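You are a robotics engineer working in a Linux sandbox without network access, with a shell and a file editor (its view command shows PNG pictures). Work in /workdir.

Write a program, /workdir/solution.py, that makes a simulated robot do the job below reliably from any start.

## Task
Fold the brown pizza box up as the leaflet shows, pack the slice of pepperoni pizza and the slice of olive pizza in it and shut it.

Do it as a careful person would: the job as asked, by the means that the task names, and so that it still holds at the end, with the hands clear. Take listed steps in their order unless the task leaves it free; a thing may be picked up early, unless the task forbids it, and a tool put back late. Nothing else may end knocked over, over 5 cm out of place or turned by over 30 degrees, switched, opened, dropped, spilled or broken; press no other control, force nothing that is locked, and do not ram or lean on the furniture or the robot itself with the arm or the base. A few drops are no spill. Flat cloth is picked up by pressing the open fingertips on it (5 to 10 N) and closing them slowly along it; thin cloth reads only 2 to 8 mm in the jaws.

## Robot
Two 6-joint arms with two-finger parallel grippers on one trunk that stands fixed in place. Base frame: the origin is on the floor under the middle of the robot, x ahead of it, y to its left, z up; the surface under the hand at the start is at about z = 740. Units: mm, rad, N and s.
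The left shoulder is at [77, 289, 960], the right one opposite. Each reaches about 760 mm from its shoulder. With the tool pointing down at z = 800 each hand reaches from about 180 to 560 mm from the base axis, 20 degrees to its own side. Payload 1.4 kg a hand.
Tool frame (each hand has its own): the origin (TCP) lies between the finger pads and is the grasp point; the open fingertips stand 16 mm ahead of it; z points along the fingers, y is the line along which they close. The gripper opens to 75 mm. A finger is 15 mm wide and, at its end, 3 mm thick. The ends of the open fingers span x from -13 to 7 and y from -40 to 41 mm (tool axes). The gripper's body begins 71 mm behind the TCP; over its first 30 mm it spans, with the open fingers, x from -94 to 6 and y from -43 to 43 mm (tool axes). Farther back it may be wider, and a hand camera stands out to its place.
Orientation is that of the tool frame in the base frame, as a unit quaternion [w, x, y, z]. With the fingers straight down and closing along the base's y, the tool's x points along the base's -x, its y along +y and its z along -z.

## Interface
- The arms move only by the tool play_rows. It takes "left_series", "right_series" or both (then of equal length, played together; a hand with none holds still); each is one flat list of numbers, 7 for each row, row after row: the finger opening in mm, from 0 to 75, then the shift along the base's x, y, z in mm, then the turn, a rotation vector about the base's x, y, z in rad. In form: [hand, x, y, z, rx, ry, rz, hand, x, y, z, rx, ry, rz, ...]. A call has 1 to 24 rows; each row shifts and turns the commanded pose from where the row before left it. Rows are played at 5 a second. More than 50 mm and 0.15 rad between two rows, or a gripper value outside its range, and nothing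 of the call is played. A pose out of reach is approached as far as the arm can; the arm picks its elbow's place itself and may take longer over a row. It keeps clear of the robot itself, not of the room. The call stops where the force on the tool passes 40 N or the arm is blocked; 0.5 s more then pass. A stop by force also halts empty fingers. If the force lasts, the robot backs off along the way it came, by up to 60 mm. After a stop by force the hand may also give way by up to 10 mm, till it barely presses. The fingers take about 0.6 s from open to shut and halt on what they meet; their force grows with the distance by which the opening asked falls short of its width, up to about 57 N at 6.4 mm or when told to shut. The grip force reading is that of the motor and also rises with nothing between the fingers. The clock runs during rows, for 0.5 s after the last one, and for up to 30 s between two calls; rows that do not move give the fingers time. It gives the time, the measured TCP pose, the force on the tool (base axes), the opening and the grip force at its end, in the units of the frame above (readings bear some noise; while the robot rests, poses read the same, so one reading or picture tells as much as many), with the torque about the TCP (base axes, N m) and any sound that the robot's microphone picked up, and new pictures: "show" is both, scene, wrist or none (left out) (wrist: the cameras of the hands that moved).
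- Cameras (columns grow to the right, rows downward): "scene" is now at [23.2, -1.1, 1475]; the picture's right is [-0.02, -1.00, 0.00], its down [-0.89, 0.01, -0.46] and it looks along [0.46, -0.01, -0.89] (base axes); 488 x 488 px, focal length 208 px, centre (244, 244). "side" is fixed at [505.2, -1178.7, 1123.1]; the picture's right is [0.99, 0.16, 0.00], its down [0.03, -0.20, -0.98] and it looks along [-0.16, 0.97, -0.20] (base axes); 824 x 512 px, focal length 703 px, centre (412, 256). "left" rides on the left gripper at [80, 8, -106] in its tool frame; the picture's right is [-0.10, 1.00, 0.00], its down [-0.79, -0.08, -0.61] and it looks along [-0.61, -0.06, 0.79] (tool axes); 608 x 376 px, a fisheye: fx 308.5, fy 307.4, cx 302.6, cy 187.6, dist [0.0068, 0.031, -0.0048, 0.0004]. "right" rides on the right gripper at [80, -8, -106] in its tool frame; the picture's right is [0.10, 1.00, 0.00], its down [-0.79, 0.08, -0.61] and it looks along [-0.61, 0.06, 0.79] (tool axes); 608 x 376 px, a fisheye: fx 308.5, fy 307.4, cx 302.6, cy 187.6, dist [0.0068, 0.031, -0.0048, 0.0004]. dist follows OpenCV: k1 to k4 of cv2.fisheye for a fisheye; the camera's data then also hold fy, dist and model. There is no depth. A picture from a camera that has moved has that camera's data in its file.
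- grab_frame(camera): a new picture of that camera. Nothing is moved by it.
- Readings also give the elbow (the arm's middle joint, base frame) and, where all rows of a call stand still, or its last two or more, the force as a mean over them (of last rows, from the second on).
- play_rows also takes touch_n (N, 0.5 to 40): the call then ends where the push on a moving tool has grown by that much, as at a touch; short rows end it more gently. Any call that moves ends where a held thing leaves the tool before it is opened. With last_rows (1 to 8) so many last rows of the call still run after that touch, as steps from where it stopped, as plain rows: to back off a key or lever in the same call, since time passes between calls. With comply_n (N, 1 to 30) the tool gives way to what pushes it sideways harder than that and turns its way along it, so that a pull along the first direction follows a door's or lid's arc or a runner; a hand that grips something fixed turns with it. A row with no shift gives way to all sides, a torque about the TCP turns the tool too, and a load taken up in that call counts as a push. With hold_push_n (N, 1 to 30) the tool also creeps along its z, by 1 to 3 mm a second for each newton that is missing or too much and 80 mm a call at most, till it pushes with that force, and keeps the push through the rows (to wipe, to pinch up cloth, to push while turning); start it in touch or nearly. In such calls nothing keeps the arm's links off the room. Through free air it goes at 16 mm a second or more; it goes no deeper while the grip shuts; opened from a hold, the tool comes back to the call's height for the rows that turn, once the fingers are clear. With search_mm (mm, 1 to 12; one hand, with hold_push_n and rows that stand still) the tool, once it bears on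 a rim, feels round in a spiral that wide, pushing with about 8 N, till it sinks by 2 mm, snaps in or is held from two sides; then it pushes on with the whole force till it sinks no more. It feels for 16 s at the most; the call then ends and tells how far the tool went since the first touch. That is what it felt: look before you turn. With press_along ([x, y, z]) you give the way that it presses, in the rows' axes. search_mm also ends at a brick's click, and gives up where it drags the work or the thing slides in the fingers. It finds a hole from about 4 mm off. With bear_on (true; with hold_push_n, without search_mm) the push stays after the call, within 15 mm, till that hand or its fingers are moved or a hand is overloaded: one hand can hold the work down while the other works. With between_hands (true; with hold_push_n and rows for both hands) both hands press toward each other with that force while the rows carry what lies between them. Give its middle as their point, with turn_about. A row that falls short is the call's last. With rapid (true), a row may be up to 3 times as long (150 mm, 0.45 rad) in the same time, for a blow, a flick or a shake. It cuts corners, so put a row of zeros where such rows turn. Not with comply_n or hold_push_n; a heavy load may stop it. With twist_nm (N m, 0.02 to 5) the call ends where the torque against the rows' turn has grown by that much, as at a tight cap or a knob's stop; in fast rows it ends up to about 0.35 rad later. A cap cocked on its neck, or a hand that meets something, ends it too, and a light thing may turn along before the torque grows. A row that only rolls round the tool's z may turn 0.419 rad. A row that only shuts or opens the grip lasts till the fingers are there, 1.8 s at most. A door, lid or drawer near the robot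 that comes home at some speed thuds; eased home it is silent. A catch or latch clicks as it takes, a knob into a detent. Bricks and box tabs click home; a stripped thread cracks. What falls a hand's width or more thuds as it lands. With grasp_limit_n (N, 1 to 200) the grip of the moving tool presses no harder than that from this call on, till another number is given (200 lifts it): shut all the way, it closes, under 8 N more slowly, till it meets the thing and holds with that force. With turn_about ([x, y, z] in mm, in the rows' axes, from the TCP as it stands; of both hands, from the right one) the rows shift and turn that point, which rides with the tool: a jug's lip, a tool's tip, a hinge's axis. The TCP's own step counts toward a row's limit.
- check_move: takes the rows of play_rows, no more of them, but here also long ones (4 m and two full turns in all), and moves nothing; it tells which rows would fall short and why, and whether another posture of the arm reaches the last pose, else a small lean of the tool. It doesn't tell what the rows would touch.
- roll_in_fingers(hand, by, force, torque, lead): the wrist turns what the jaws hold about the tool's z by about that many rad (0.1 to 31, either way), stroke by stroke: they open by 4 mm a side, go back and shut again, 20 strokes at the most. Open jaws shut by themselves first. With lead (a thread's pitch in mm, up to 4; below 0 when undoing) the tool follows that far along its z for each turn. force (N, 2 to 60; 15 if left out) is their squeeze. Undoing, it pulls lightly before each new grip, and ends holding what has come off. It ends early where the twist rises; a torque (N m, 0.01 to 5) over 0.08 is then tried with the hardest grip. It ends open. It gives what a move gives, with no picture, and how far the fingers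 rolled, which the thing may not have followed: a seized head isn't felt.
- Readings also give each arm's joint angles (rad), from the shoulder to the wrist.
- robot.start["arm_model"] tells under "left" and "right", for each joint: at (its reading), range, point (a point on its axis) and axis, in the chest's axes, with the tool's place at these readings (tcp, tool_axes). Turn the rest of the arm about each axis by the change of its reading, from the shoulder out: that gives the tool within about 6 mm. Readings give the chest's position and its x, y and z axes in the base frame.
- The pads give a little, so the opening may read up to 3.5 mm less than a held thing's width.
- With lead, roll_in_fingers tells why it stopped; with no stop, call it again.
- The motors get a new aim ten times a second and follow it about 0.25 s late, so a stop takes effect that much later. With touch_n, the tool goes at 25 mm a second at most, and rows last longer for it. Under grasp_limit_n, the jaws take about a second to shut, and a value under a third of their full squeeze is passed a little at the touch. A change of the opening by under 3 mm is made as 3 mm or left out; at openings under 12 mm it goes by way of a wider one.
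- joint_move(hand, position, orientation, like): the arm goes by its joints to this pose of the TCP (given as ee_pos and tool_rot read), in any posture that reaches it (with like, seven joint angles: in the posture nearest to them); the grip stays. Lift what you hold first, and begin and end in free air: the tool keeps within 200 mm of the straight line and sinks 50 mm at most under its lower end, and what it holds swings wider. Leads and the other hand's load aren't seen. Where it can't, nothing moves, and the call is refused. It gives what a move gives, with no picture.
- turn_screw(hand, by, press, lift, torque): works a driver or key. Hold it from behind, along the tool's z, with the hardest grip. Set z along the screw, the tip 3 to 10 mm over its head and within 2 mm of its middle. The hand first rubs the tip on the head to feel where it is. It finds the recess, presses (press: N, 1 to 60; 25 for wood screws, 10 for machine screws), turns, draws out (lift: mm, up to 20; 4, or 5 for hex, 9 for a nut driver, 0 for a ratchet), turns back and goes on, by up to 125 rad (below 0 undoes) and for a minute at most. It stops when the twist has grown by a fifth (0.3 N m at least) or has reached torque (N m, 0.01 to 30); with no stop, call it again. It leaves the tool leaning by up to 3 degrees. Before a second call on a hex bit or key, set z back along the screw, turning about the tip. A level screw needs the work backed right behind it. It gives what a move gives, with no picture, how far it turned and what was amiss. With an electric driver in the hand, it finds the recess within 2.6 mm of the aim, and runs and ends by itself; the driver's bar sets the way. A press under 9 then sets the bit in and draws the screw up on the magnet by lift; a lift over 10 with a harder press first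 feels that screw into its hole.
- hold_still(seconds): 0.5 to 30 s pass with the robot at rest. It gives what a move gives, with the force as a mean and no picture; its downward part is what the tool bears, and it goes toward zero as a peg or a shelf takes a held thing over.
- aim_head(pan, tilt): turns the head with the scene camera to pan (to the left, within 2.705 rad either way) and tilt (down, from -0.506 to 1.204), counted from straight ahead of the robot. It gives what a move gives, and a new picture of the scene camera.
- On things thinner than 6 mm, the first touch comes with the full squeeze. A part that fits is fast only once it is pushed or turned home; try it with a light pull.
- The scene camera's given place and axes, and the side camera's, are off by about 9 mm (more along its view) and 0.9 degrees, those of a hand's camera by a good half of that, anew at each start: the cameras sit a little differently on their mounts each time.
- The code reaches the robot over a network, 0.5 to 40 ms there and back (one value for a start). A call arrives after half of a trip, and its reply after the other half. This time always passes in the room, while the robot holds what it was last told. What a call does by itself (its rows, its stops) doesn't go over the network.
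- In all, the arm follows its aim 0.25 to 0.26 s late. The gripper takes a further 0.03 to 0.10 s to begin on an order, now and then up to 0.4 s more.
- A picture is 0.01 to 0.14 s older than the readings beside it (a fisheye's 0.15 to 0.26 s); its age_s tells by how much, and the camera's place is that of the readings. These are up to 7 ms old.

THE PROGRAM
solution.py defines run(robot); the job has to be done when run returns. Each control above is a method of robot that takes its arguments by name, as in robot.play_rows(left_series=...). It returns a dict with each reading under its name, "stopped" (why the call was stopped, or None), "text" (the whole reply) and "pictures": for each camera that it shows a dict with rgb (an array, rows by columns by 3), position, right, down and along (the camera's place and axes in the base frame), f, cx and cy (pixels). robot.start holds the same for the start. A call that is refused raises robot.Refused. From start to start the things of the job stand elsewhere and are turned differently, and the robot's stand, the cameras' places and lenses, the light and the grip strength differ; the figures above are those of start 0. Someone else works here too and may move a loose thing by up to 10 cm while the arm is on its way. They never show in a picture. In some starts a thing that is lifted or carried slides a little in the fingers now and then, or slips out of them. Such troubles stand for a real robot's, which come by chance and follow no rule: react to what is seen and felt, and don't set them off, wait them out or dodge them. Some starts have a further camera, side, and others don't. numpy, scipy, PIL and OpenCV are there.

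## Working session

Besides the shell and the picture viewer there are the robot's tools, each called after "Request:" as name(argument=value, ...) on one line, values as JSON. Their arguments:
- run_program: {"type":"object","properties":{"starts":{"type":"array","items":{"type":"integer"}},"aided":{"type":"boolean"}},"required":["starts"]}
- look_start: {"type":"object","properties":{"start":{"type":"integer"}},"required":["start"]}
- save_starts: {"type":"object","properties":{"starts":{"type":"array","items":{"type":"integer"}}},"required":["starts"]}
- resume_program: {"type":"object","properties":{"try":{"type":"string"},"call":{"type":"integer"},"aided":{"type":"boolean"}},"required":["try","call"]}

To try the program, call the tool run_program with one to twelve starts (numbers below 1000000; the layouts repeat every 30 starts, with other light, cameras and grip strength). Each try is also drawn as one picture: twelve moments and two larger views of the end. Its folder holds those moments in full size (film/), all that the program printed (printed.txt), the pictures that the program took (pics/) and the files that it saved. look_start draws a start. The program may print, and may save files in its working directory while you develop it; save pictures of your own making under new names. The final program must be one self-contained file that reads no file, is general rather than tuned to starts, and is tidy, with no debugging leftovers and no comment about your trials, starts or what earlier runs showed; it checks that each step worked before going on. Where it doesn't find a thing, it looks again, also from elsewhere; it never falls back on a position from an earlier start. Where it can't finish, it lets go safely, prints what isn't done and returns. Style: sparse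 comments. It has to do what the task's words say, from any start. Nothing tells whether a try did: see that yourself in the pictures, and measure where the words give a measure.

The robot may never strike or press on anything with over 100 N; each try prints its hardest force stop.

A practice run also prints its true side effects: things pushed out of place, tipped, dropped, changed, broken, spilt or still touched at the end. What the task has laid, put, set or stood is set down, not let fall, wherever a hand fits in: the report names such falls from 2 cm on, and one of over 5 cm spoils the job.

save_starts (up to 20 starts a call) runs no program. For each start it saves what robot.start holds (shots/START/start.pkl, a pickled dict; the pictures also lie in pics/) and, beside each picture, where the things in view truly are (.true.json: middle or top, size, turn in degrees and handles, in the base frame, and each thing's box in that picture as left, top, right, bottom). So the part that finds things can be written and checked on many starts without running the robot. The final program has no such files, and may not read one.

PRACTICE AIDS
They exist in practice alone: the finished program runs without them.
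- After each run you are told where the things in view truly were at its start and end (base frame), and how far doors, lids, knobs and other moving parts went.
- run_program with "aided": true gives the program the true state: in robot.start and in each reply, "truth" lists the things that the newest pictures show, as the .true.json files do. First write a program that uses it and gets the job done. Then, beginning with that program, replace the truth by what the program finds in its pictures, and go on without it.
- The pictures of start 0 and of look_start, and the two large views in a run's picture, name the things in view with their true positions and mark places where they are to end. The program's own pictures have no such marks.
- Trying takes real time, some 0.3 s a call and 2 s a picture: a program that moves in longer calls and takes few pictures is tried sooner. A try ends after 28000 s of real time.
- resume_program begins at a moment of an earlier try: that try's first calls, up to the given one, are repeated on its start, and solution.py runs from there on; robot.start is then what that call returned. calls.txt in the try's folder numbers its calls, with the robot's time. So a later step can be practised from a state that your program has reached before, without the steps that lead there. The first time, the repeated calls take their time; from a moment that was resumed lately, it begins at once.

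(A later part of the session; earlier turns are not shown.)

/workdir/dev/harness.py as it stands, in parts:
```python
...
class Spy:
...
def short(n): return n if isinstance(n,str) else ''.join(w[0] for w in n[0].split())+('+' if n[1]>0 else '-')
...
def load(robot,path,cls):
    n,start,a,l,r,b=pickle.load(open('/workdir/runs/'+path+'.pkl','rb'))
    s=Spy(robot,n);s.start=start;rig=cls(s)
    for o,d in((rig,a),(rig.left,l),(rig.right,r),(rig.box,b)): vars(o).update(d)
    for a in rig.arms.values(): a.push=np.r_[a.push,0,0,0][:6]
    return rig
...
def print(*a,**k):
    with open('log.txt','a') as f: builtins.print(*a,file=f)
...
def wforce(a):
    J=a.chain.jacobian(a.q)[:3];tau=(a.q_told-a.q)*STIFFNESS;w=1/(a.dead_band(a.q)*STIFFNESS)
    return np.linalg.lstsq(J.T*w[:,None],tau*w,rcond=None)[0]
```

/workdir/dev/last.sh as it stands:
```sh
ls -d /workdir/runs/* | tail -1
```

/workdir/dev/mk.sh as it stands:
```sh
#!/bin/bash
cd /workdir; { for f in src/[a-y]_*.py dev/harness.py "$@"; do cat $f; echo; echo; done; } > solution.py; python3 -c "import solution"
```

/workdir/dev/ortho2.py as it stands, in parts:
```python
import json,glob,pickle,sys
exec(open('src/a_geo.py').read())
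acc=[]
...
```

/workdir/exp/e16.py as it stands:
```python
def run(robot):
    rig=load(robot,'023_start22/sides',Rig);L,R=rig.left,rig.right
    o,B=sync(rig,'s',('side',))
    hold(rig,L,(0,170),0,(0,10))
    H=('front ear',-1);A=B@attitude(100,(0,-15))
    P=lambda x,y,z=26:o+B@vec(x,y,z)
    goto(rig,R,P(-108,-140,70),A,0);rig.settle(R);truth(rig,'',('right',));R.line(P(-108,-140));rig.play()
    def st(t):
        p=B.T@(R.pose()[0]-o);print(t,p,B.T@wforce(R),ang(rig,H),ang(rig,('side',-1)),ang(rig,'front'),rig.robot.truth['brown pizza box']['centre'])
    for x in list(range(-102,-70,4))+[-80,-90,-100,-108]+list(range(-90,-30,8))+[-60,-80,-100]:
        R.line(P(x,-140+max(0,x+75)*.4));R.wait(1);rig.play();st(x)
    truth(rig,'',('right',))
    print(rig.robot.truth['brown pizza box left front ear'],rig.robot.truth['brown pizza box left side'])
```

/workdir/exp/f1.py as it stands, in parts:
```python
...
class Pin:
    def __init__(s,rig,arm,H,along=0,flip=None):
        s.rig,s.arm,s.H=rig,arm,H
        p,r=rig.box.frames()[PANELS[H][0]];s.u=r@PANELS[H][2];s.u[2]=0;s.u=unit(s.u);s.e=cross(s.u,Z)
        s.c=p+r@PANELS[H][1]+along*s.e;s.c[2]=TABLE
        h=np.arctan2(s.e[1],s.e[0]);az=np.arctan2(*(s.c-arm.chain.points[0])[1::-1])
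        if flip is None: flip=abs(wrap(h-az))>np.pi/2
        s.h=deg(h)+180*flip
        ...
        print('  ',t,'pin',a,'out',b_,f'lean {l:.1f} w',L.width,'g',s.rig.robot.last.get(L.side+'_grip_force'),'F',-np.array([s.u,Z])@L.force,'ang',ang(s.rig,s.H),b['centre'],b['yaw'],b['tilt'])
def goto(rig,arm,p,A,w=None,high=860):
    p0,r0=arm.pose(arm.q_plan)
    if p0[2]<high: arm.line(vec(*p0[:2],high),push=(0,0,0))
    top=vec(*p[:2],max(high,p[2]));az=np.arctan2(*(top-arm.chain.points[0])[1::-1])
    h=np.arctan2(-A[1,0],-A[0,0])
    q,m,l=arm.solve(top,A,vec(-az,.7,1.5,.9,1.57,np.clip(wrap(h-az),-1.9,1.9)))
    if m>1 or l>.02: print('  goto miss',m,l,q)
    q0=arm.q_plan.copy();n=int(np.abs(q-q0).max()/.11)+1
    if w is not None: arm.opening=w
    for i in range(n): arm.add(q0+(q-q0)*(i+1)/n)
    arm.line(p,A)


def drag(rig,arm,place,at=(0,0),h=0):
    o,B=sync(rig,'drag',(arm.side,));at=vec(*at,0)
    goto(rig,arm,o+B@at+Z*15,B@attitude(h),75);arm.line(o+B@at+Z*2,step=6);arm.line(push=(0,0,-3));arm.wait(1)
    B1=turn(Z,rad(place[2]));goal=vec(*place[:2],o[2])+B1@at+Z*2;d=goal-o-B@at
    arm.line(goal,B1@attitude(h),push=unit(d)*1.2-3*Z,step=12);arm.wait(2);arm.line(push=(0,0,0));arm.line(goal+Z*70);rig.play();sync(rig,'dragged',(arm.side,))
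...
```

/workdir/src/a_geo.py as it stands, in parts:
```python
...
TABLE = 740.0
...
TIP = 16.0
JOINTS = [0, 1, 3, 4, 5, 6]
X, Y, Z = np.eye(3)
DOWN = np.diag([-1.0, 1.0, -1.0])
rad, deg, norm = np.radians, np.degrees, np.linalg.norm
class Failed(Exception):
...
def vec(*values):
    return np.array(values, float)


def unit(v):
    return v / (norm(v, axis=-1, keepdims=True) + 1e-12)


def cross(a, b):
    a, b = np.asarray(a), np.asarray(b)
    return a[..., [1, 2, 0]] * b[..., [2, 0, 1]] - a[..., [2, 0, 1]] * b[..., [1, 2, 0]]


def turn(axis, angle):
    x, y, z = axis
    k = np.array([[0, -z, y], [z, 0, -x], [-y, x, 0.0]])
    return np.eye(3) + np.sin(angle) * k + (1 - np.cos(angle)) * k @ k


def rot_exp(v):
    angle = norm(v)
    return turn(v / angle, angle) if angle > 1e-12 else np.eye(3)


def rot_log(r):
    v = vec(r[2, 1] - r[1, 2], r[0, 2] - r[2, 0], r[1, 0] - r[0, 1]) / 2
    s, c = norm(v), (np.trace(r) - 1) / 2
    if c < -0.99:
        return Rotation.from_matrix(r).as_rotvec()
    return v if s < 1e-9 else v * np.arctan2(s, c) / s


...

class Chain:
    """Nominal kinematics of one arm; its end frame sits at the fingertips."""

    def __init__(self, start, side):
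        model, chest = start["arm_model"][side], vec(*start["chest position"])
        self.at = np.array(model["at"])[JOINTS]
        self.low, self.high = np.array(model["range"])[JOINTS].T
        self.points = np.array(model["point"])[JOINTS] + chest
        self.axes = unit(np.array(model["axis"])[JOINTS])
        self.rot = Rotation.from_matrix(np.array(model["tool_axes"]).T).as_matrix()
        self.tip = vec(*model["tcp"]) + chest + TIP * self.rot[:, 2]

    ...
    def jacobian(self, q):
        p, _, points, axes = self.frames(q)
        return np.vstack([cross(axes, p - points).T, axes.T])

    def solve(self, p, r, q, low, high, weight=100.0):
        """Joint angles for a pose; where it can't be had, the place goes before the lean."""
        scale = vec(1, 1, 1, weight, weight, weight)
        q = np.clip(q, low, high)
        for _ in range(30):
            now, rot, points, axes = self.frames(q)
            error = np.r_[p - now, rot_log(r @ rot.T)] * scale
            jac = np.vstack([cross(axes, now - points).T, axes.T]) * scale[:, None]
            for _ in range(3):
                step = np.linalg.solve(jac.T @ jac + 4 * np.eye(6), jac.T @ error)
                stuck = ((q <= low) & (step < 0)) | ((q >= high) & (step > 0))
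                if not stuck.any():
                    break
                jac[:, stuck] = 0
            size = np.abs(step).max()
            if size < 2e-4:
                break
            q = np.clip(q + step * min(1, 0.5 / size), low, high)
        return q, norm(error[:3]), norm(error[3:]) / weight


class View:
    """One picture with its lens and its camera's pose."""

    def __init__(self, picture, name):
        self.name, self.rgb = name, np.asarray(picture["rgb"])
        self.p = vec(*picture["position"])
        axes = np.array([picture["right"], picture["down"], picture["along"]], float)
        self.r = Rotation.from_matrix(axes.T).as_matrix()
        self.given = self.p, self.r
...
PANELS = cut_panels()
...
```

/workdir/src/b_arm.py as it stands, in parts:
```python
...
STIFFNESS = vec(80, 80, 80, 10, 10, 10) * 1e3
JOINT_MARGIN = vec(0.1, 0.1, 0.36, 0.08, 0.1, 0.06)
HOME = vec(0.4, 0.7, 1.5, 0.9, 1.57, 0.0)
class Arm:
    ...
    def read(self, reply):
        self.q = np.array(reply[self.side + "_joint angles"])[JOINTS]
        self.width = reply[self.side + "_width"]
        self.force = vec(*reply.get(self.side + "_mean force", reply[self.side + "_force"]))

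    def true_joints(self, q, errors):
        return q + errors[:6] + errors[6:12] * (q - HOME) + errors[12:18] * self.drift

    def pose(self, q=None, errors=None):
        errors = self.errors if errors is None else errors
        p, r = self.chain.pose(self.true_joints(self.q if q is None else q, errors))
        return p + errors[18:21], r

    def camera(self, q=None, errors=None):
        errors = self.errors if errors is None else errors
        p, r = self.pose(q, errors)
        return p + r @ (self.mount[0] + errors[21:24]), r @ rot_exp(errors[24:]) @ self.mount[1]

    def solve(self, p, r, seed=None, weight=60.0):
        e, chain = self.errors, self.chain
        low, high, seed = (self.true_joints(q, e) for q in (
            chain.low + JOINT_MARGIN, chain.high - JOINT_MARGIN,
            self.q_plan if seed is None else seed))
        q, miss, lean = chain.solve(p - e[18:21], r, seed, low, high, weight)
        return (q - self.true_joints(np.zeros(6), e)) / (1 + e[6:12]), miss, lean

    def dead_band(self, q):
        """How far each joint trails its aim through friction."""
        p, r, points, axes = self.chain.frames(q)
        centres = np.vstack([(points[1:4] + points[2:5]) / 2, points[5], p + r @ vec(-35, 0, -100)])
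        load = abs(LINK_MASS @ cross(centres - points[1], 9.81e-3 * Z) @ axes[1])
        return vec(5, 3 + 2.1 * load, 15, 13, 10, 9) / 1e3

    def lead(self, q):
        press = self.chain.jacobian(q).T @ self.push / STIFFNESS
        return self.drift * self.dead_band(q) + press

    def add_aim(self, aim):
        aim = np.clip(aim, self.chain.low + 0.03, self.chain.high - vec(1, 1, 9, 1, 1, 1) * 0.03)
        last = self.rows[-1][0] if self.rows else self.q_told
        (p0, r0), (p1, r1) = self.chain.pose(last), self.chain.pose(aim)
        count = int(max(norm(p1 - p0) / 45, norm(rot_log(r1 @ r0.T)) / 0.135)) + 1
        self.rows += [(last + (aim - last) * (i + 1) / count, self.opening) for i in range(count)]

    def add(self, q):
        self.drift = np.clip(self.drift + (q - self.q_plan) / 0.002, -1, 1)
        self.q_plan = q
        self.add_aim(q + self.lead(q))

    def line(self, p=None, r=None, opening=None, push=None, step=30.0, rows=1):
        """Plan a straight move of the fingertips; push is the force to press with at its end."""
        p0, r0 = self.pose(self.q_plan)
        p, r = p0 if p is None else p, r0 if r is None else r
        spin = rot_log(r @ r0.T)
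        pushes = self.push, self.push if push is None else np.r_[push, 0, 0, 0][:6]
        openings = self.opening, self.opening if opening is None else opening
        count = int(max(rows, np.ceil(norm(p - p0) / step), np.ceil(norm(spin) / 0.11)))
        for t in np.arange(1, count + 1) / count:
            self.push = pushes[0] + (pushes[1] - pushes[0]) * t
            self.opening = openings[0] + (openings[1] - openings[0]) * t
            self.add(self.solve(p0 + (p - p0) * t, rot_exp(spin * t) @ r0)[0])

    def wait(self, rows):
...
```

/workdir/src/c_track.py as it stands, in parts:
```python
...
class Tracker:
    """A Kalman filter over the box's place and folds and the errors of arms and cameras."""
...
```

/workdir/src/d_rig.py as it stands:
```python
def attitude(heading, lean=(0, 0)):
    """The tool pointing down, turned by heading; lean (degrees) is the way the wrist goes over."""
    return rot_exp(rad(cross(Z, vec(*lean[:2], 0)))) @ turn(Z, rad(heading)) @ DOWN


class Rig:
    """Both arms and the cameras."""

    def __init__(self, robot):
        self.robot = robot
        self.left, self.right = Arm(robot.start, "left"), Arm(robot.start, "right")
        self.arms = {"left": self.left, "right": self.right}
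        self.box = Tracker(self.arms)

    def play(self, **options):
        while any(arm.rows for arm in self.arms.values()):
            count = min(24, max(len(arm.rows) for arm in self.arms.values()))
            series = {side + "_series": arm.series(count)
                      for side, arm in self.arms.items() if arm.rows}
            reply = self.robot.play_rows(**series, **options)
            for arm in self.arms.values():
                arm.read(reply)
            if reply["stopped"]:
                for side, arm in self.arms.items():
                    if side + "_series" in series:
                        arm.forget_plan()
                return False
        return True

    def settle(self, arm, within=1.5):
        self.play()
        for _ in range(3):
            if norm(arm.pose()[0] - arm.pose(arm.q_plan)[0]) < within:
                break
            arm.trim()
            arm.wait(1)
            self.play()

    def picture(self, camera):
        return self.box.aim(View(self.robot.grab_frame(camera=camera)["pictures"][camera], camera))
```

```bash
cd /workdir && python3 - <<'E'
import re
s=open('src/a_geo.py').read()
a=s.index("    def solve(self, p, r, q, low, high");b=s.index("class View:")
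s=s[:a]+'''    def solve(self, p, r):
        """For stacked poses: joint angles, reach to spare, and the points of the arm's skeleton."""
        wrist = p + r @ WRIST
        radial = unit((wrist - self.foot) * vec(1, 1, 0))
        across, z = cross(Z, radial), r[..., 2]
        pitch = np.arctan2(dot(z, radial), z[..., 2]) % (2 * np.pi)

        def way(angle):
            return radial * np.sin(angle)[..., None] + Z * np.cos(angle)[..., None]

        shoulder, knuckle, out = self.foot + 20 * radial, wrist - 74 * way(pitch), way(pitch - np.pi / 2)
        span = knuckle - shoulder
        length = norm(span, axis=-1)
        bend = np.arccos(np.clip((length ** 2 - UPPER ** 2 - FORE ** 2) / (2 * UPPER * FORE), -1, 1))
        lift = (np.arctan2(dot(span, radial), span[..., 2])
                - np.arctan2(FORE * np.sin(bend), UPPER + FORE * np.cos(bend)))
        q = np.stack([
            -self.sign * np.arctan2(radial[..., 1], radial[..., 0]), lift, bend + CRANK,
            pitch - lift - bend - CRANK, np.arccos(np.clip(-self.sign * dot(z, across), -1, 1)),
            self.sign * np.arctan2(dot(r[..., 0], cross(z, out)), -dot(r[..., 0], out))], -1)
        return q, UPPER + FORE - length, (shoulder, shoulder + UPPER * way(lift), knuckle, wrist + 70 * out)


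'''+s[b:]
s=s.replace('''        self.tip = vec(*model["tcp"])''','''        self.sign, self.foot = 1 if side == "left" else -1, vec(*self.points[0, :2], self.points[1, 2])
        self.tip = vec(*model["tcp"])''')
s=s.replace('''JOINTS = [0''','''UPPER, FORE, CRANK = 264.0, 252.2, 0.2402
WRIST = np.array([-44.1, 0, -182.3])
JOINTS = [0''')
s=s.replace('''def turn(axis''','''def dot(a, b):
    return (a * b).sum(-1)


def turn(axis''')
open('src/a_geo.py','w').write(s)
s=open('src/b_arm.py').read()
a=s.index("    def solve(");b=s.index("    def dead_band")
s=s[:a]+'''    def solve(self, p, r):
        """Joint readings for stacked true poses, and the room (rad) to the nearest limit."""
        e, chain = self.errors, self.chain
        q, spare, _ = chain.solve(p - e[18:21], r)
        q = (q - self.true_joints(np.zeros(6), e)) / (1 + e[6:12])
        room = np.minimum(q - chain.low, chain.high - q) - JOINT_MARGIN
        return q, np.minimum(room.min(-1), (spare - 6) / 100)

'''+s[b:]
s=s.replace('''            self.add(self.solve(p0 + (p - p0) * t, rot_exp(spin * t) @ r0)[0])
''','''            q, room = self.solve(p0 + (p - p0) * t, rot_exp(spin * t) @ r0)
            if room < -0.06:
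                raise Failed(f"a pose is out of the {self.side} arm's reach")
            self.add(q)
''').replace("vec(0.1, 0.1, 0.36, 0.08, 0.1, 0.06)","vec(0.1, 0.1, 0.1, 0.08, 0.1, 0.06)").replace("self.chain.high - vec(1, 1, 9, 1, 1, 1) * 0.03","self.chain.high - 0.03")
open('src/b_arm.py','w').write(s)
E
cat > dev/t1.py <<'E'
import pickle
for f in('a_geo','b_arm','c_track','d_rig'): exec(open(f'src/{f}.py').read())
for st in(0,22,5):
  d=pickle.load(open(f'shots/{st}/start.pkl','rb'))
  for side in('left','right'):
    c=Chain(d,side);e=[]
    for i in range(200):
        q=HOME+np.random.uniform(-.6,.6,6);p,r=c.pose(q);q2=c.solve(p,r)[0];e.append(np.r_[(q2-q)*1e3,norm(c.pose(q2)[0]-p)])
    print(side,np.round(np.mean(e,0),2),np.round(np.abs(e).max(0),2))
E
python3 dev/t1.py
```

```text
left [-0.03  0.81 -1.08  0.37  0.04 -0.04  0.18] [0.43 1.31 2.52 1.38 0.4  0.49 0.21]
right [ 0.01  0.58 -0.88  0.22 -0.   -0.06  0.17] [0.2  1.09 2.1  1.02 0.24 0.25 0.2 ]
left [ 0.05  0.51 -0.63  0.21  0.06 -0.01  0.11] [0.19 0.86 1.37 0.66 0.18 0.13 0.14]
right [ 0.1   0.48 -0.72  0.2   0.05  0.04  0.14] [0.19 0.81 1.64 0.86 0.17 0.12 0.18]
left [ 0.05  0.48 -0.68  0.29 -0.03 -0.01  0.1 ] [0.18 0.7  1.3  0.82 0.19 0.16 0.19]
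right [ 0.01  0.49 -0.36 -0.08 -0.06 -0.    0.13] [0.21 0.89 1.22 0.57 0.19 0.21 0.21]
```

```bash
cd /workdir && cat > exp/p1.py <<'E'
def run(robot):
    rig=Rig(Spy(robot));rig.robot.strict=False;L,R=rig.left,rig.right;rng=np.random.default_rng(0);out=[]
    def ser(arm,poses,w):
        p0,r0=arm.told;v=[]
        for p,r in poses: v+=[w,*(p-TIP*r[:,2]-p0+TIP*r0[:,2]),*rot_log(r@r0.T)];p0,r0=p,r
        return [float(x) for x in v]
    def ok(arm,poses):
        return all(arm.solve(p,r)[1]>0 for p,r in poses)
    def ra(): return attitude(rng.uniform(-150,150),rng.normal(0,18,2))
    R.line(vec(350,-450,950),DOWN);rig.play()
    while len(out)<260:
        r=ra();p=vec(330,rng.uniform(-50,560),rng.uniform(690,800) if rng.random()<.7 else rng.uniform(800,980));w=rng.choice([0,75])
        P=[(p-X*10*i,r) for i in range(24)];P=[x for i,x in enumerate(P) if ok(L,P[:i+1])]
        if len(P)<10: continue
        t=robot.check_move(left_series=ser(L,P,w));out.append((P,None,w,t['text']))
    while len(out)<560:
        r,r2=ra(),ra();p2=vec(rng.uniform(280,450),rng.uniform(-100,100),rng.uniform(720,780));w=rng.choice([0,75])
        e=p2+vec(rng.uniform(-110,110),0,rng.uniform(-40,60));P=[(e+Y*(300-13*i),r) for i in range(24)];P=[x for i,x in enumerate(P) if ok(L,P[:i+1])]
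        if len(P)<16 or not ok(R,[(p2,r2)]): continue
        t=robot.check_move(left_series=ser(L,P,w),right_series=ser(R,[(p2,r2)]*len(P),w));out.append((P,(p2,r2),w,t['text']))
    pickle.dump(out,open('probe.pkl','wb'))
E
dev/mk.sh exp/p1.py
```

```text
(no output)
```

Request:
run_program(starts=[22])

```text
start 22: the program ran to its end; ended at 33 s after 561 calls; force stops 0; side effects: none; picture: runs/026_start22/film.png
truly, at the start (base frame, mm): brown pizza box middle [331.0, 124.0, 741.0], turned 3.0 degrees; slice of pepperoni pizza middle [505.0, -343.0, 761.0], turned -105.0 degrees; brown pizza box inside top [330.0, 125.0, 743.0], turned 3.0 degrees; slice of olive pizza middle [513.0, -236.0, 761.0], turned 77.0 degrees; brown pizza box front wall middle [336.0, 8.0, 741.0], turned to -0.0 degrees (shut 90.0, open 0.0); brown pizza box left side middle [220.0, 119.0, 741.0], turned to 0.0 degrees (shut 90.0, open 0.0); brown pizza box wall top middle [337.0, -19.0, 741.0], turned to -0.0 degrees (shut 90.0, open 0.0); brown pizza box left front ear middle [225.0, 1.0, 741.0], turned to -0.0 degrees (shut 90.0, open 0.0); brown pizza box right side middle [441.0, 129.0, 741.0], turned to 0.0 degrees (shut 90.0, open 0.0); wooden serving board middle [509.0, -290.0, 746.0], turned -5.0 degrees; brown pizza box inner wall middle [338.0, -46.0, 741.0], turned to 0.0 degrees (shut 90.0, open 0.0); brown pizza box back wall middle [325.0, 239.0, 741.0], turned to -0.0 degrees (shut 90.0, open 0.0); brown pizza box right front ear middle [446.0, 11.0, 741.0], turned to -0.0 degrees (shut 90.0, open 0.0); brown pizza box left back ear middle [215.0, 234.0, 741.0], turned to 0.0 degrees (shut 90.0, open 0.0); brown pizza box right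 back ear middle [436.0, 244.0, 741.0], turned to 0.0 degrees (shut 90.0, open 0.0); brown pizza box lid middle [320.0, 350.0, 741.0], turned to 0.0 degrees (shut 90.0, open 0.0)
truly, at the end (base frame, mm): brown pizza box middle [331.0, 124.0, 741.0], turned 3.0 degrees; slice of pepperoni pizza middle [505.0, -343.0, 761.0], turned -105.0 degrees; brown pizza box inside top [330.0, 125.0, 743.0], turned 3.0 degrees; slice of olive pizza middle [513.0, -236.0, 761.0], turned 77.0 degrees; brown pizza box front wall middle [336.0, 8.0, 741.0], turned to -0.0 degrees (shut 90.0, open 0.0); brown pizza box left side middle [220.0, 119.0, 741.0], turned to 0.0 degrees (shut 90.0, open 0.0); brown pizza box wall top middle [337.0, -19.0, 741.0], turned to -0.0 degrees (shut 90.0, open 0.0); brown pizza box left front ear middle [225.0, 1.0, 741.0], turned to -0.0 degrees (shut 90.0, open 0.0); brown pizza box right side middle [441.0, 129.0, 741.0], turned to 0.0 degrees (shut 90.0, open 0.0); brown pizza box inner wall middle [338.0, -46.0, 741.0], turned to 0.0 degrees (shut 90.0, open 0.0); brown pizza box back wall middle [325.0, 239.0, 741.0], turned to -0.0 degrees (shut 90.0, open 0.0); brown pizza box right front ear middle [446.0, 11.0, 741.0], turned to -0.0 degrees (shut 90.0, open 0.0); brown pizza box left back ear middle [215.0, 234.0, 741.0], turned to 0.0 degrees (shut 90.0, open 0.0); brown pizza box right back ear middle [436.0, 244.0, 741.0], turned to 0.0 degrees (shut 90.0, open 0.0); wooden serving board middle [509.0, -290.0, 746.0], turned -5.0 degrees; brown pizza box lid middle [320.0, 350.0, 741.0], turned to 0.0 degrees (shut 90.0, open 0.0)
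truly, parts that move: brown pizza box front wall turns from 90 (shut) to 0 (open) degrees: -0 at the start, -0 to -0 on the way, -0 at the end; brown pizza box left side turns from 90 (shut) to 0 (open) degrees: 0 at the start, 0 to 0 on the way, 0 at the end; brown pizza box wall top turns from 90 (shut) to 0 (open) degrees: -0 at the start, -0 to -0 on the way, -0 at the end; brown pizza box left front ear turns from 90 (shut) to 0 (open) degrees: -0 at the start, -0 to -0 on the way, -0 at the end; brown pizza box right side turns from 90 (shut) to 0 (open) degrees: 0 at the start, 0 to 0 on the way, 0 at the end; brown pizza box inner wall turns from 90 (shut) to 0 (open) degrees: 0 at the start, 0 to 0 on the way, 0 at the end; brown pizza box back wall turns from 90 (shut) to 0 (open) degrees: -0 at the start, -0 to -0 on the way, -0 at the end; brown pizza box right front ear turns from 90 (shut) to 0 (open) degrees: -0 at the start, -0 to -0 on the way, -0 at the end
```

```bash
cd /workdir && cp $(dev/last.sh)/probe.pkl dev/; python3 - <<'E'
import pickle,re,collections
o=pickle.load(open('/workdir/dev/probe.pkl','rb'))
for i in(0,1,300): print(o[i][3][:500],'\n')
print(collections.Counter(re.sub(r'[\d.]+','N',m) for x in o for m in re.findall(r'row \d+: ([^;]*);',x[3])[:1]))
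E
```

```text
every row is in reach 

left hand would fall short: row 11, 12, 13, 14, 15, 16, 17, 18 (row 11: the arm would meet the robot's body; short by 10.0 mm and 0.0 rad; no clear posture reaches the last pose from here; it does with the tool turned by [-0.489, 0.192, -0.035] rad about the base axes) 

left hand would fall short: row 13, 14, 15, 16, 17, 18, 19 (row 13: the arm would meet the other arm; short by 7.0 mm and 0.0 rad; another posture of the arm reaches the last pose) 

Counter({"the arm would meet the robot's body": 239, 'the arm would meet the other arm': 223})
```

```bash
cd /workdir && cat > dev/t2.py <<'E'
import pickle,re
for f in('a_geo','b_arm','c_track','d_rig'): exec(open(f'src/{f}.py').read())
np.set_printoptions(precision=0,suppress=True,linewidth=200)
d=pickle.load(open('shots/22/start.pkl','rb'));CL,CR=Chain(d,'left'),Chain(d,'right')
o=pickle.load(open('dev/probe.pkl','rb'));D={'body':[],'other':[]};F=[]
for P,R_,w,t in o:
    m=re.search(r'left hand would fall short[^(]*\(row (\d+): ([^;]*); short by ([\d.]+)',t)
    if 'right hand' in t: continue
    if not m: F.append((*P[-1],R_,w));continue
    k=int(m[1])
    if k==1: continue
    p,r=P[k-1];D['body' if 'body' in m[2] else 'other'].append((p+unit(P[k-2][0]-p)*min(float(m[3]),13),r,R_,w))
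def hand(w):
    y=w/2;S=[]
    for s in(1,-1): S+=[(0,s*(y+1),-6,6),(-8,s*(y+3),-22,12),(-6,s*(y+7),-42,12),(-28,s*(y+7),-44,12),(-8,s*(y+8),-62,14),(-36,s*(y+8),-62,14),(-66,s*(y+6),-66,12)]
    S+=[(x,y,-84,16) for x in(-80,-44,-8) for y in(-29,0,29)]
    S+=[(-44,0,-115,31),(-44,0,-150,31),(-44,0,-182,34),(92,8,-132,18),(55,8,-130,8),(20,8,-128,8)]
    return np.array(S,float)
def body(c,p,r,w):
    H=hand(w);q,_,(s,e,k,m)=c.solve(p,r);W=p+r@WRIST
    A=[(*m,36),(*(m+W)/2,32),(*k,36),(*(k+m)/2,36)]+[(*(k+(e-k)*t),36) for t in(.2,.4,.6,.8,1)]
    return np.vstack([np.c_[p+H[:,:3]@r.T,H[:,3]],A])
rows=[]
for p,r,R_,w in D['body']:
    B=body(CL,p,r,w);gap=lambda B:norm(np.maximum(np.abs(B[:,:3]-[0,0,868])-[130,430,28],0),axis=1)-B[:,3]
    g=gap(B);i=g.argmin();rows.append([i,g[i],*B[i,:3],w,deg(CL.solve(p,r)[0][2])])
rows=np.array(rows)
for i in np.unique(rows[:,0]):
    a=rows[rows[:,0]==i];print(i,len(a),np.percentile(a[:,1],[0,10,50,90,100]))
print(rows[rows[:,1]>45][:25])
rows=[]
for p,r,R_,w in D['other']:
    if R_ is None: continue
    A,B=body(CL,p,r,w),body(CR,*R_,w);g=norm(A[:,None,:3]-B[:,:3],axis=2)-A[:,None,3]-B[:,3];i,j=np.unravel_index(g.argmin(),g.shape);rows.append([i,j,g.min()])
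rows=np.array(rows);cl=np.digitize(rows[:,:2],[14,23,26,27,29,31,33])
for i in range(8):
    a=rows[(cl==i).any(1)]
    if len(a): print('arm',i,len(a),np.percentile(a[:,2],[0,10,50,90,100]))
E
python3 dev/t2.py
```

```text
0.0 3 [36. 36. 37. 50. 53.]
1.0 2 [43. 43. 46. 48. 48.]
2.0 2 [36. 38. 49. 59. 62.]
4.0 5 [34. 34. 37. 46. 50.]
6.0 3 [ 0.  1.  5. 27. 32.]
7.0 12 [ 0.  8. 37. 50. 57.]
8.0 9 [-12.  -6.  39.  67.  71.]
9.0 2 [28. 29. 33. 37. 38.]
11.0 12 [-0. 27. 40. 55. 72.]
12.0 3 [14. 18. 34. 43. 46.]
13.0 4 [22. 25. 39. 55. 58.]
14.0 21 [ 0. 44. 54. 58. 63.]
16.0 1 [54. 54. 54. 54. 54.]
20.0 10 [26. 44. 56. 68. 71.]
22.0 2 [50. 50. 51. 52. 52.]
24.0 1 [31. 31. 31. 31. 31.]
25.0 12 [17. 19. 31. 44. 46.]
26.0 107 [-18.  -8.  26.  48.  71.]
27.0 1 [38. 38. 38. 38. 38.]
31.0 2 [26. 26. 29. 32. 33.]
[[  26.   53.  177.  426.  787.    0.  159.]
 [  25.   46.  210.  -88.  876.    0.   85.]
 [   4.   50.  186.  231.  810.   75.  136.]
 [   1.   48.  179.  448.  810.   75.  114.]
 [   8.   71.  210.  253.  818.    0.  127.]
 [  20.   56.  185.  467.  814.    0.  118.]
 [  20.   71.  213.  250.  811.    0.  124.]
 [  14.   63.  199.  163.  801.    0.  138.]
 [  26.   51.  176.  149.  788.   75.  132.]
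 [  14.   48.  194. -113.  889.    0.  104.]
 [  14.   53.  199.  -86.  850.    0.  103.]
 [  26.   48.  185.  464.  826.    0.  141.]
 [  16.   54.  200.  383.  858.    0.  146.]
 [  14.   61.  200.  -54.  810.    0.  119.]
 [  14.   49.  195.   21.  839.   75.   94.]
 [  20.   56.  193.  464.  901.    0.  122.]
 [  20.   46.  192.  440.  857.    0.  158.]
 [  14.   52.  198.  224.  858.    0.  160.]
 [  11.   72.  177.  421.  768.   75.  115.]
 [  26.   48.  182.  170.  800.   75.  158.]
 [  26.   46.  177.  197.  796.    0.  125.]
 [  26.   56.  167.  435.  776.    0.  151.]
 [  20.   59.  194.  438.  802.   75.  151.]
 [   0.   53.  183.  364.  921.    0.  143.]
 [  14.   55.  200.   26.  828.   75.  112.]]
arm 0 34 [-25. -18.  -8.   1.  11.]
arm 1 58 [-28. -18.  -7.  17.  24.]
arm 2 39 [-33. -28.  -6.   8.  21.]
arm 3 35 [-33. -28. -16.  -0.  13.]
arm 4 11 [-19. -16.  -7.   1.   4.]
arm 5 139 [-24. -10.  -1.  11.  24.]
arm 6 44 [-14.  -6.   2.  15.  31.]
arm 7 2 [13. 15. 22. 29. 31.]
```

```bash
cd /workdir && cat > dev/t3.py <<'E'
exec(open('dev/t2.py').read().split('rows=[]')[0])
B=np.array([body(CL,p,r,w) for p,r,_,w in D['body']]);Q=np.array([CL.solve(p,r)[0] for p,r,_,w in D['body']])
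def gap(x): return norm(np.maximum(np.abs(B[...,:3]-[0,0,(x[1]+x[2])/2])-[x[0],x[3],(x[2]-x[1])/2],0),axis=-1)-B[...,3]
f=least_squares(lambda x:gap(x).min(1)-x[4],[150,830,900,450,10],loss='cauchy',f_scale=5);print(f.x,np.percentile(f.fun,[0,10,25,50,75,90,100]))
g=gap(f.x);i=g.argmin(1)
for k in np.unique(i): print(k,(i==k).sum(),np.percentile(f.fun[i==k],[0,10,50,90,100]))
for k in np.nonzero(f.fun>22)[0][:22]: print(i[k],round(f.fun[k]),B[k,i[k],:3],B[k,26,:3],deg(Q[k]))
E
python3 dev/t3.py
```

```text
[201. 739. 928. 463. -17.] [-19.  -2.  -1.  -1.   1.   3.  43.]
0 4 [11. 11. 11. 14. 16.]
1 2 [5. 5. 5. 5. 5.]
4 8 [3. 3. 3. 4. 7.]
7 7 [11. 11. 12. 38. 43.]
8 1 [5. 5. 5. 5. 5.]
11 8 [3. 3. 3. 3. 3.]
14 25 [1. 1. 1. 2. 3.]
16 2 [1. 1. 1. 1. 1.]
17 2 [1. 1. 1. 1. 1.]
18 1 [1. 1. 1. 1. 1.]
20 15 [ 1.  1.  1.  6. 26.]
21 1 [1. 1. 1. 1. 1.]
22 8 [ 1.  1.  1.  6. 16.]
23 7 [-6. -5. -2.  0.  1.]
24 8 [-14. -14.  -3.   0.   0.]
25 10 [-17. -17. -16.  -9.  -8.]
26 101 [-1. -1. -1. -1. 31.]
31 1 [-19. -19. -19. -19. -19.]
32 3 [-19. -19. -19. -19. -19.]
7 34 [110. 225. 951.] [  84.  321. 1080.] [ 86. -36. 134.  81. 117.   2.]
7 43 [106. 150. 959.] [  33.  240. 1064.] [101. -14. 124.  77. 121.  23.]
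20 26 [224. 274. 936.] [130. 323. 985.] [ 11. -15. 142.  46. 108.  -6.]
26 31 [134. 326. 959.] [134. 326. 959.] [ -9. -11. 142.  40.  87.  -4.]
```

```bash
cd /workdir && cat > dev/t4.py <<'E'
exec(open('dev/t2.py').read().split('def hand')[0])
def pre(c,L):
    p=np.array([x[0] for x in L]);r=np.array([x[1] for x in L]);q,_,(s,e,k,m)=c.solve(p,r);return p,r,e,k,p+r@WRIST,m,c.sign
def body(a,w,x):
    p,r,e,k,W,m,sg=a;n=len(p)
    H=[(0,0,-6,8,1),(0,0,-6,8,-1)]+[(x[0],s*x[1],x[2],x[3],s) for s in(1,-1)]+[(xx,s*x[4],x[5],x[6],0) for s in(1,-1) for xx in(-44-x[7],-44+x[7])]+[(-44,0,x[8],x[9],0),(-44,0,-182,x[10],0),(x[11],8*sg,x[12],x[13],0),(45,0,-130,x[14],0)]
    H=np.array(H,float);loc=H[:,:3]+(w[:,None]/2*H[:,4])[...,None]*Y
    c=p[:,None]+np.einsum('nij,nkj->nki',r,loc)
    A=[W+(m-W)*x[15]/70+(k-W)*x[16]/74,k]+[k+(e-k)*t for t in(.25,.5,.75,1)]
    return np.concatenate([c,np.stack(A,1)],1),np.r_[H[:,3],x[17],x[18],[x[19]]*4]
Db=[x for x in D['body'] if x[0][2]<800 and x[0][1]<420];Do=[x for x in D['other'] if x[2] is not None]
ab,wb=pre(CL,Db),np.array([x[3] for x in Db],float);al,ar,wo=pre(CL,Do),pre(CR,[x[2] for x in Do]),np.array([x[3] for x in Do],float)
x0=vec(-18,4,-48,22, 22,-82,26,28, -125,34,34, 92,-132,18,10, 70,10,38,38,40, 184)
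def res(x,sp=False):
    c,r=body(ab,wb,x);g1=(c[:,:12,0]-r[:12]).min(1)-x[20]
    (c1,r1),(c2,r2)=body(al,wo,x),body(ar,wo,x);g2=(norm(c1[:,:,None]-c2[:,None],axis=-1)-r1[:,None]-r2).min((1,2))
    return (g1,g2) if sp else np.r_[g1,g2,(x-x0)*.25]
f=least_squares(res,x0,loss='soft_l1',f_scale=5);print(f.x)
for g in res(f.x,True): print(np.percentile(g,[0,2,10,50,90,98,100]))
E
python3 dev/t4.py
```

```text
[  -4.   -4.  -52.    0.   52.  -86.   11.   50. -102.   16.   35.   80. -146.   18.   -3.   68.    5.   36.   52.   38.  160.]
[-110.  -73.  -41.    2.    8.   13.   31.]
[-16. -11.  -6.   0.   7.  15.  22.]
```

```bash
cd /workdir && python3 - <<'E'
s=open('dev/t4.py').read()
s=s.replace("Db=[x for x in D['body'] if x[0][2]<800 and x[0][1]<420]","Db=[x for x in D['body'] if x[0][2]<860]")
s=s.replace("38,38,40, 184)","38,38,40, 170,830,900,460)")
s=s.replace("g1=(c[:,:12,0]-r[:12]).min(1)-x[20]","dd=np.abs(c-[0,0,(x[21]+x[22])/2])-[x[20],x[23],(x[22]-x[21])/2];g1=(norm(np.maximum(dd,0),axis=-1)+np.minimum(dd.max(-1),0)-r).min(1)")
s=s.replace("(x-x0)*.25]","(x-x0)*np.r_[[.5]*20,[.02]*4]]")
open('dev/t4.py','w').write(s)
E
python3 dev/t4.py
```

```text
[  -4.   15.  -49.   10.   53.  -74.   11.   45. -152.   19.   36.   87. -139.   15.   -2.   64.   -1.   37.   54.   45.  165.  793.  860.  435.]
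[-11.  -9.  -3.  -0.   6.  29.  69.]
[-20. -11.  -7.   0.   7.  14.  28.]
```

```bash
cd /workdir
python3 - <<'E'
s=open('src/a_geo.py').read()
a=s.index("class Chain:");b=s.index("class View:")
s=s[:a]+'''def slope(radial, angle):
    return radial * np.sin(angle)[..., None] + Z * np.cos(angle)[..., None]


class Chain:
    """Nominal kinematics of one arm for stacks of poses; the end frame is at the fingertips."""

    UPPER, FORE, CRANK, WRIST = 264.0, 252.2, 0.2402, vec(-44.1, 0, -182.3)
    # Balls that cover the hand: place in the tool frame, radius, and the finger they ride on.
    HAND = np.array([[x, side * y, z, radius, side * rides] for x, y, z, radius, rides in [
        (0, 1, -6, 7, 1), (-14, 6, -45, 20, 1), (1, 53, -76, 12, 0), (-89, 53, -76, 12, 0),
        (-44, 38, -85, 26, 0), (-70, 0, -85, 26, 0), (-18, 0, -85, 26, 0), (-44, 0, -130, 30, 0),
        (45, 0, -135, 10, 0), (87, 0, -139, 20, 0), (-44, 0, -182, 36, 0)]
        for side in ((1, -1) if y else (1,))], float)
    RADII = np.r_[HAND[:, 3], 37, 52, 45, 45, 45, 45]

    def __init__(self, start, side):
        model = start["arm_model"][side]
        points = np.array(model["point"]) + start["chest position"]
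        self.low, self.high = np.array(model["range"])[JOINTS].T
        self.sign, self.foot = 1 if side == "left" else -1, vec(*points[0, :2], points[1, 2])

    def frames(self, q):
        swing, lift, bend, nod, tilt, roll = np.moveaxis(q, -1, 0)
        radial = np.stack([np.cos(swing), -self.sign * np.sin(swing), 0 * swing], -1)
        across, pitch = cross(Z, radial), lift + bend + nod
        shoulder = self.foot + 20 * radial
        elbow = shoulder + self.UPPER * slope(radial, lift)
        knuckle = elbow + self.FORE * slope(radial, lift + bend - self.CRANK)
        way, out = slope(radial, pitch), slope(radial, pitch - np.pi / 2)
        z = way * np.sin(tilt)[..., None] - self.sign * across * np.cos(tilt)[..., None]
        x = self.sign * cross(z, out) * np.sin(roll)[..., None] - out * np.cos(roll)[..., None]
        r, wrist, zero = np.stack([x, cross(z, x), z], -1), knuckle + 74 * way, 0 * z
        points = np.stack([self.foot + zero, shoulder, elbow, knuckle, wrist, wrist], -2)
        axes = np.stack([zero - self.sign * Z, across, across, across,
                         self.sign * out, -self.sign * z], -2)
        return wrist - r @ self.WRIST, r, points, axes

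    def pose(self, q):
        return self.frames(q)[:2]

    def torques(self, q, push):
        p, _, points, axes = self.frames(q)
        return dot(axes, cross(p[..., None, :] - points, push[..., None, :3]) + push[..., None, 3:])

    def balls(self, q, opening):
        p, r, points, axes = self.frames(q)
        hand = self.HAND[:, :3] + np.multiply.outer(opening, self.HAND[:, 4:] * Y / 2)
        elbow, knuckle, wrist = (points[..., i, :] for i in (2, 3, 4))
        arm = [wrist + 64 * self.sign * axes[..., 4, :]]
        arm += [knuckle + (elbow - knuckle) * t for t in np.linspace(0, 1, 5)]
        return np.concatenate([p[..., None, :] + hand @ r.swapaxes(-1, -2), np.stack(arm, -2)], -2)

    def solve(self, p, r):
        """Joint angles, and the reach (mm) that is left."""
        wrist = p + r @ self.WRIST
        radial, z = unit((wrist - self.foot) * vec(1, 1, 0)), r[..., 2]
        pitch = np.arctan2(dot(z, radial), z[..., 2]) % (2 * np.pi)
        out = slope(radial, pitch - np.pi / 2)
        span = wrist - 74 * slope(radial, pitch) - self.foot - 20 * radial
        length, upper, fore = norm(span, axis=-1), self.UPPER, self.FORE
        bend = np.arccos(np.clip((length ** 2 - upper ** 2 - fore ** 2) / (2 * upper * fore), -1, 1))
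        lift = (np.arctan2(dot(span, radial), span[..., 2])
                - np.arctan2(fore * np.sin(bend), upper + fore * np.cos(bend)))
        bend = bend + self.CRANK
        q = [-self.sign * np.arctan2(radial[..., 1], radial[..., 0]), lift, bend,
             pitch - lift - bend, np.arccos(np.clip(self.sign * dot(z, cross(radial, Z)), -1, 1)),
             self.sign * np.arctan2(dot(r[..., 0], cross(z, out)), -dot(r[..., 0], out))]
        return np.stack(q, -1), upper + fore - length


'''+s[b:]
s=s.replace('''UPPER, FORE, CRANK = 264.0, 252.2, 0.2402
WRIST = np.array([-44.1, 0, -182.3])
''','')
open('src/a_geo.py','w').write(s)
s=open('src/b_arm.py').read()
s=s.replace("press = self.chain.jacobian(q).T @ self.push / STIFFNESS\n        return self.drift * self.dead_band(q) + press","return self.drift * self.dead_band(q) + self.chain.torques(q, self.push) / STIFFNESS")
open('src/b_arm.py','w').write(s)
s=open('dev/harness.py').read()
s=s.replace("J=a.chain.jacobian(a.q)[:3]","J=a.chain.torques(a.q,np.eye(6))[:3]")
open('dev/harness.py','w').write(s)
s=open('src/d_rig.py').read()
s=s.replace('''class Rig:''','''def block(p, r, low, high):
    low, high = vec(*low), vec(*high)
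    return p + r @ (low + high) / 2, r, (high - low) / 2


def gap(balls, radii, blocks):
    """The least distance between each stack of balls and some blocks."""
    least = np.full(balls.shape[:-2], 1e3)
    for centre, r, half in blocks:
        d = np.abs((balls - centre) @ r) - half
        far = norm(np.maximum(d, 0), axis=-1) + np.minimum(d.max(-1), 0) - radii
        least = np.minimum(least, far.min(-1))
    return least


def gap_between(a, b):
    square = dot(a, a)[..., None] + dot(b, b)[..., None, :] - 2 * a @ b.swapaxes(-1, -2)
    return (np.sqrt(np.abs(square)) - Chain.RADII[:, None] - Chain.RADII).min((-1, -2))


def card_blocks(frames):
    return [block(p, r, PANELS[name][3].min(0) - 1.4 * Z, PANELS[name][3].max(0) + 1.4 * Z)
            for name, (p, r) in frames.items()]


TRUNK = [block(np.zeros(3), np.eye(3), (-165, -435, 793), (165, 435, 860)),
         block(np.zeros(3), np.eye(3), (-100, -350, 860), (105, 350, 1500))]
TOP = block(np.zeros(3), np.eye(3), (0, -1e3, 0), (1e3, 1e3, TABLE))


class Rig:''')
s=s.replace('''        self.box = Tracker(self.arms)
''','''        self.box = Tracker(self.arms)
        self.things = {}
        self.random = np.random.default_rng(1)

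    def other(self, arm):
        return self.right if arm is self.left else self.left

    def room(self, arm, q):
        """How much more than the usual distance the arm keeps from everything."""
        other, true = self.other(arm), arm.balls(q)
        told = arm.chain.balls(q, arm.opening)
        return np.min([
            gap(told[..., :-3, :], Chain.RADII[:-3], TRUNK) - 22,
            gap_between(told, other.chain.balls(other.last_aim(), other.opening)) - 35,
            gap_between(true, other.balls(other.q_plan)) - 25,
            gap(true, Chain.RADII, [TOP, *self.things.values(), *card_blocks(self.box.frames())]) - 30],
            axis=0)

    def route(self, arm, goal):
        """Plan a clear way to some joint angles."""
        start, share = arm.q_plan, np.linspace(0, 1, 16)[:, None]
        ends = np.minimum(self.room(arm, np.array([start, goal])) - 3, 0)
        allowed = np.r_[ends[0] * (1 - share[:, 0]), ends[1] * share[:, 0]]
        for spread in (0.1, 0.25, 0.5, 0.8):
            stray = self.random.normal(0, spread, (120, 6)) * self.random.random((120, 1)) ** 0.5
            stray[0] = 0
            via = np.clip((start + goal) / 2 + stray, arm.chain.low + 0.25, arm.chain.high - 0.25)
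            ways = np.concatenate([start + (via - start)[:, None] * share,
                                   via[:, None] + (goal - via)[:, None] * share], 1)
            clear = (self.room(arm, ways) >= allowed).all(1)
            if clear.any():
                best = via[np.where(clear, norm(stray, axis=1), np.inf).argmin()]
                for a, b in ((start, best), (best, goal)):
                    count = int(np.abs(b - a).max() / 0.1) + 1
                    for t in np.arange(1, count + 1) / count:
                        arm.add(a + (b - a) * t)
                return
        raise Failed(f"there is no clear way for the {arm.side} arm")

    def travel(self, arm, p, r, opening=None):
        goal, room = arm.solve(p, r)
        if room < -0.06:
            raise Failed(f"a pose is out of the {arm.side} arm's reach")
        arm.push = np.zeros(6)
        arm.opening = arm.opening if opening is None else opening
        self.route(arm, goal)
''')
open('src/d_rig.py','w').write(s)
s=open('src/b_arm.py').read()
s=s.replace('''    def camera(self''','''    def balls(self, q, opening=None):
        opening = self.opening if opening is None else opening
        return self.chain.balls(self.true_joints(q, self.errors), opening) + self.errors[18:21]

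    def camera(self''')
s=s.replace('''    def add_aim''','''    def last_aim(self):
        return self.rows[-1][0] if self.rows else self.q_told

    def add_aim''').replace("        last = self.rows[-1][0] if self.rows else self.q_told\n        (p0","        last = self.last_aim()\n        (p0").replace("        last = self.rows[-1][0] if self.rows else self.q_told\n        self.rows += [(last,","        self.rows += [(self.last_aim(),")
open('src/b_arm.py','w').write(s)
s=open('exp/f1.py').read()
a=s.index("def goto");b=s.index("def drag")
s=s[:a]+'''def goto(rig,arm,p,A,w=None,high=825):
    p0,r0=arm.pose(arm.q_plan)
    if p0[2]<high: arm.line(vec(*p0[:2],high),push=(0,0,0))
    rig.travel(arm,vec(*p[:2],max(high,p[2])),A,w);arm.line(p,A)
'''+s[b:]
s=s.replace("arm.chain.points[0]","arm.chain.foot")
open('exp/f1.py','w').write(s)
E
cat >> dev/t1.py <<'E'
import time
for st in(0,22,5):
  d=pickle.load(open(f'shots/{st}/start.pkl','rb'))
  class Rb: start=d
  rig=Rig(Rb)
  for a in rig.arms.values():
    p,r=a.chain.pose(a.q);w,x,y,z=d[a.side+'_tool_rot'];print(p-TIP*r[:,2]-d[a.side+'_ee_pos'],rot_log(r@Rotation.from_quat([x,y,z,w]).as_matrix().T)*1e3)
    J=a.chain.torques(a.q,np.eye(6));print(np.abs(np.array([(a.chain.pose(a.q+1e-5*e)[0]-p)/1e-5 for e in np.eye(6)]).T-J[:3]).max())
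  t=time.time();rig.box.x[:3]=350,120,0;rig.travel(rig.left,vec(400,400,820),attitude(-60));print(time.time()-t,len(rig.left.rows))
E
python3 dev/t1.py | tail -6; dev/mk.sh exp/f1.py exp/e16.py
```

```text
left [ 0. -0. -0.  0. -0. -0.  0.] [0. 0. 0. 0. 0. 0. 0.]
right [ 0. -0. -0.  0.  0.  0.  0.] [0. 0. 0. 0. 0. 0. 0.]
[-0.16494893  0.40273396 -0.2130143 ] [-0.01337898  0.33564043  1.98952689]
0.0013888019787202666
[-0.44966575  0.09882454 -0.27457941] [ 0.57037224  1.71503052 -0.07576556]
0.001480495529676773Traceback (most recent call last):
  File "/workdir/dev/t1.py", line 18, in <module>
    t=time.time();rig.box.x[:3]=350,120,0;rig.travel(rig.left,vec(400,400,820),attitude(-60));print(time.time()-t,len(rig.left.rows))
                                          ~~~~~~~~~~^^^^^^^^^^^^^^^^^^^^^^^^^^^^^^^^^^^^^^^^^
  File "<string>", line 83, in travel
  File "<string>", line 54, in solve
ValueError: not enough values to unpack (expected 3, got 2)
```

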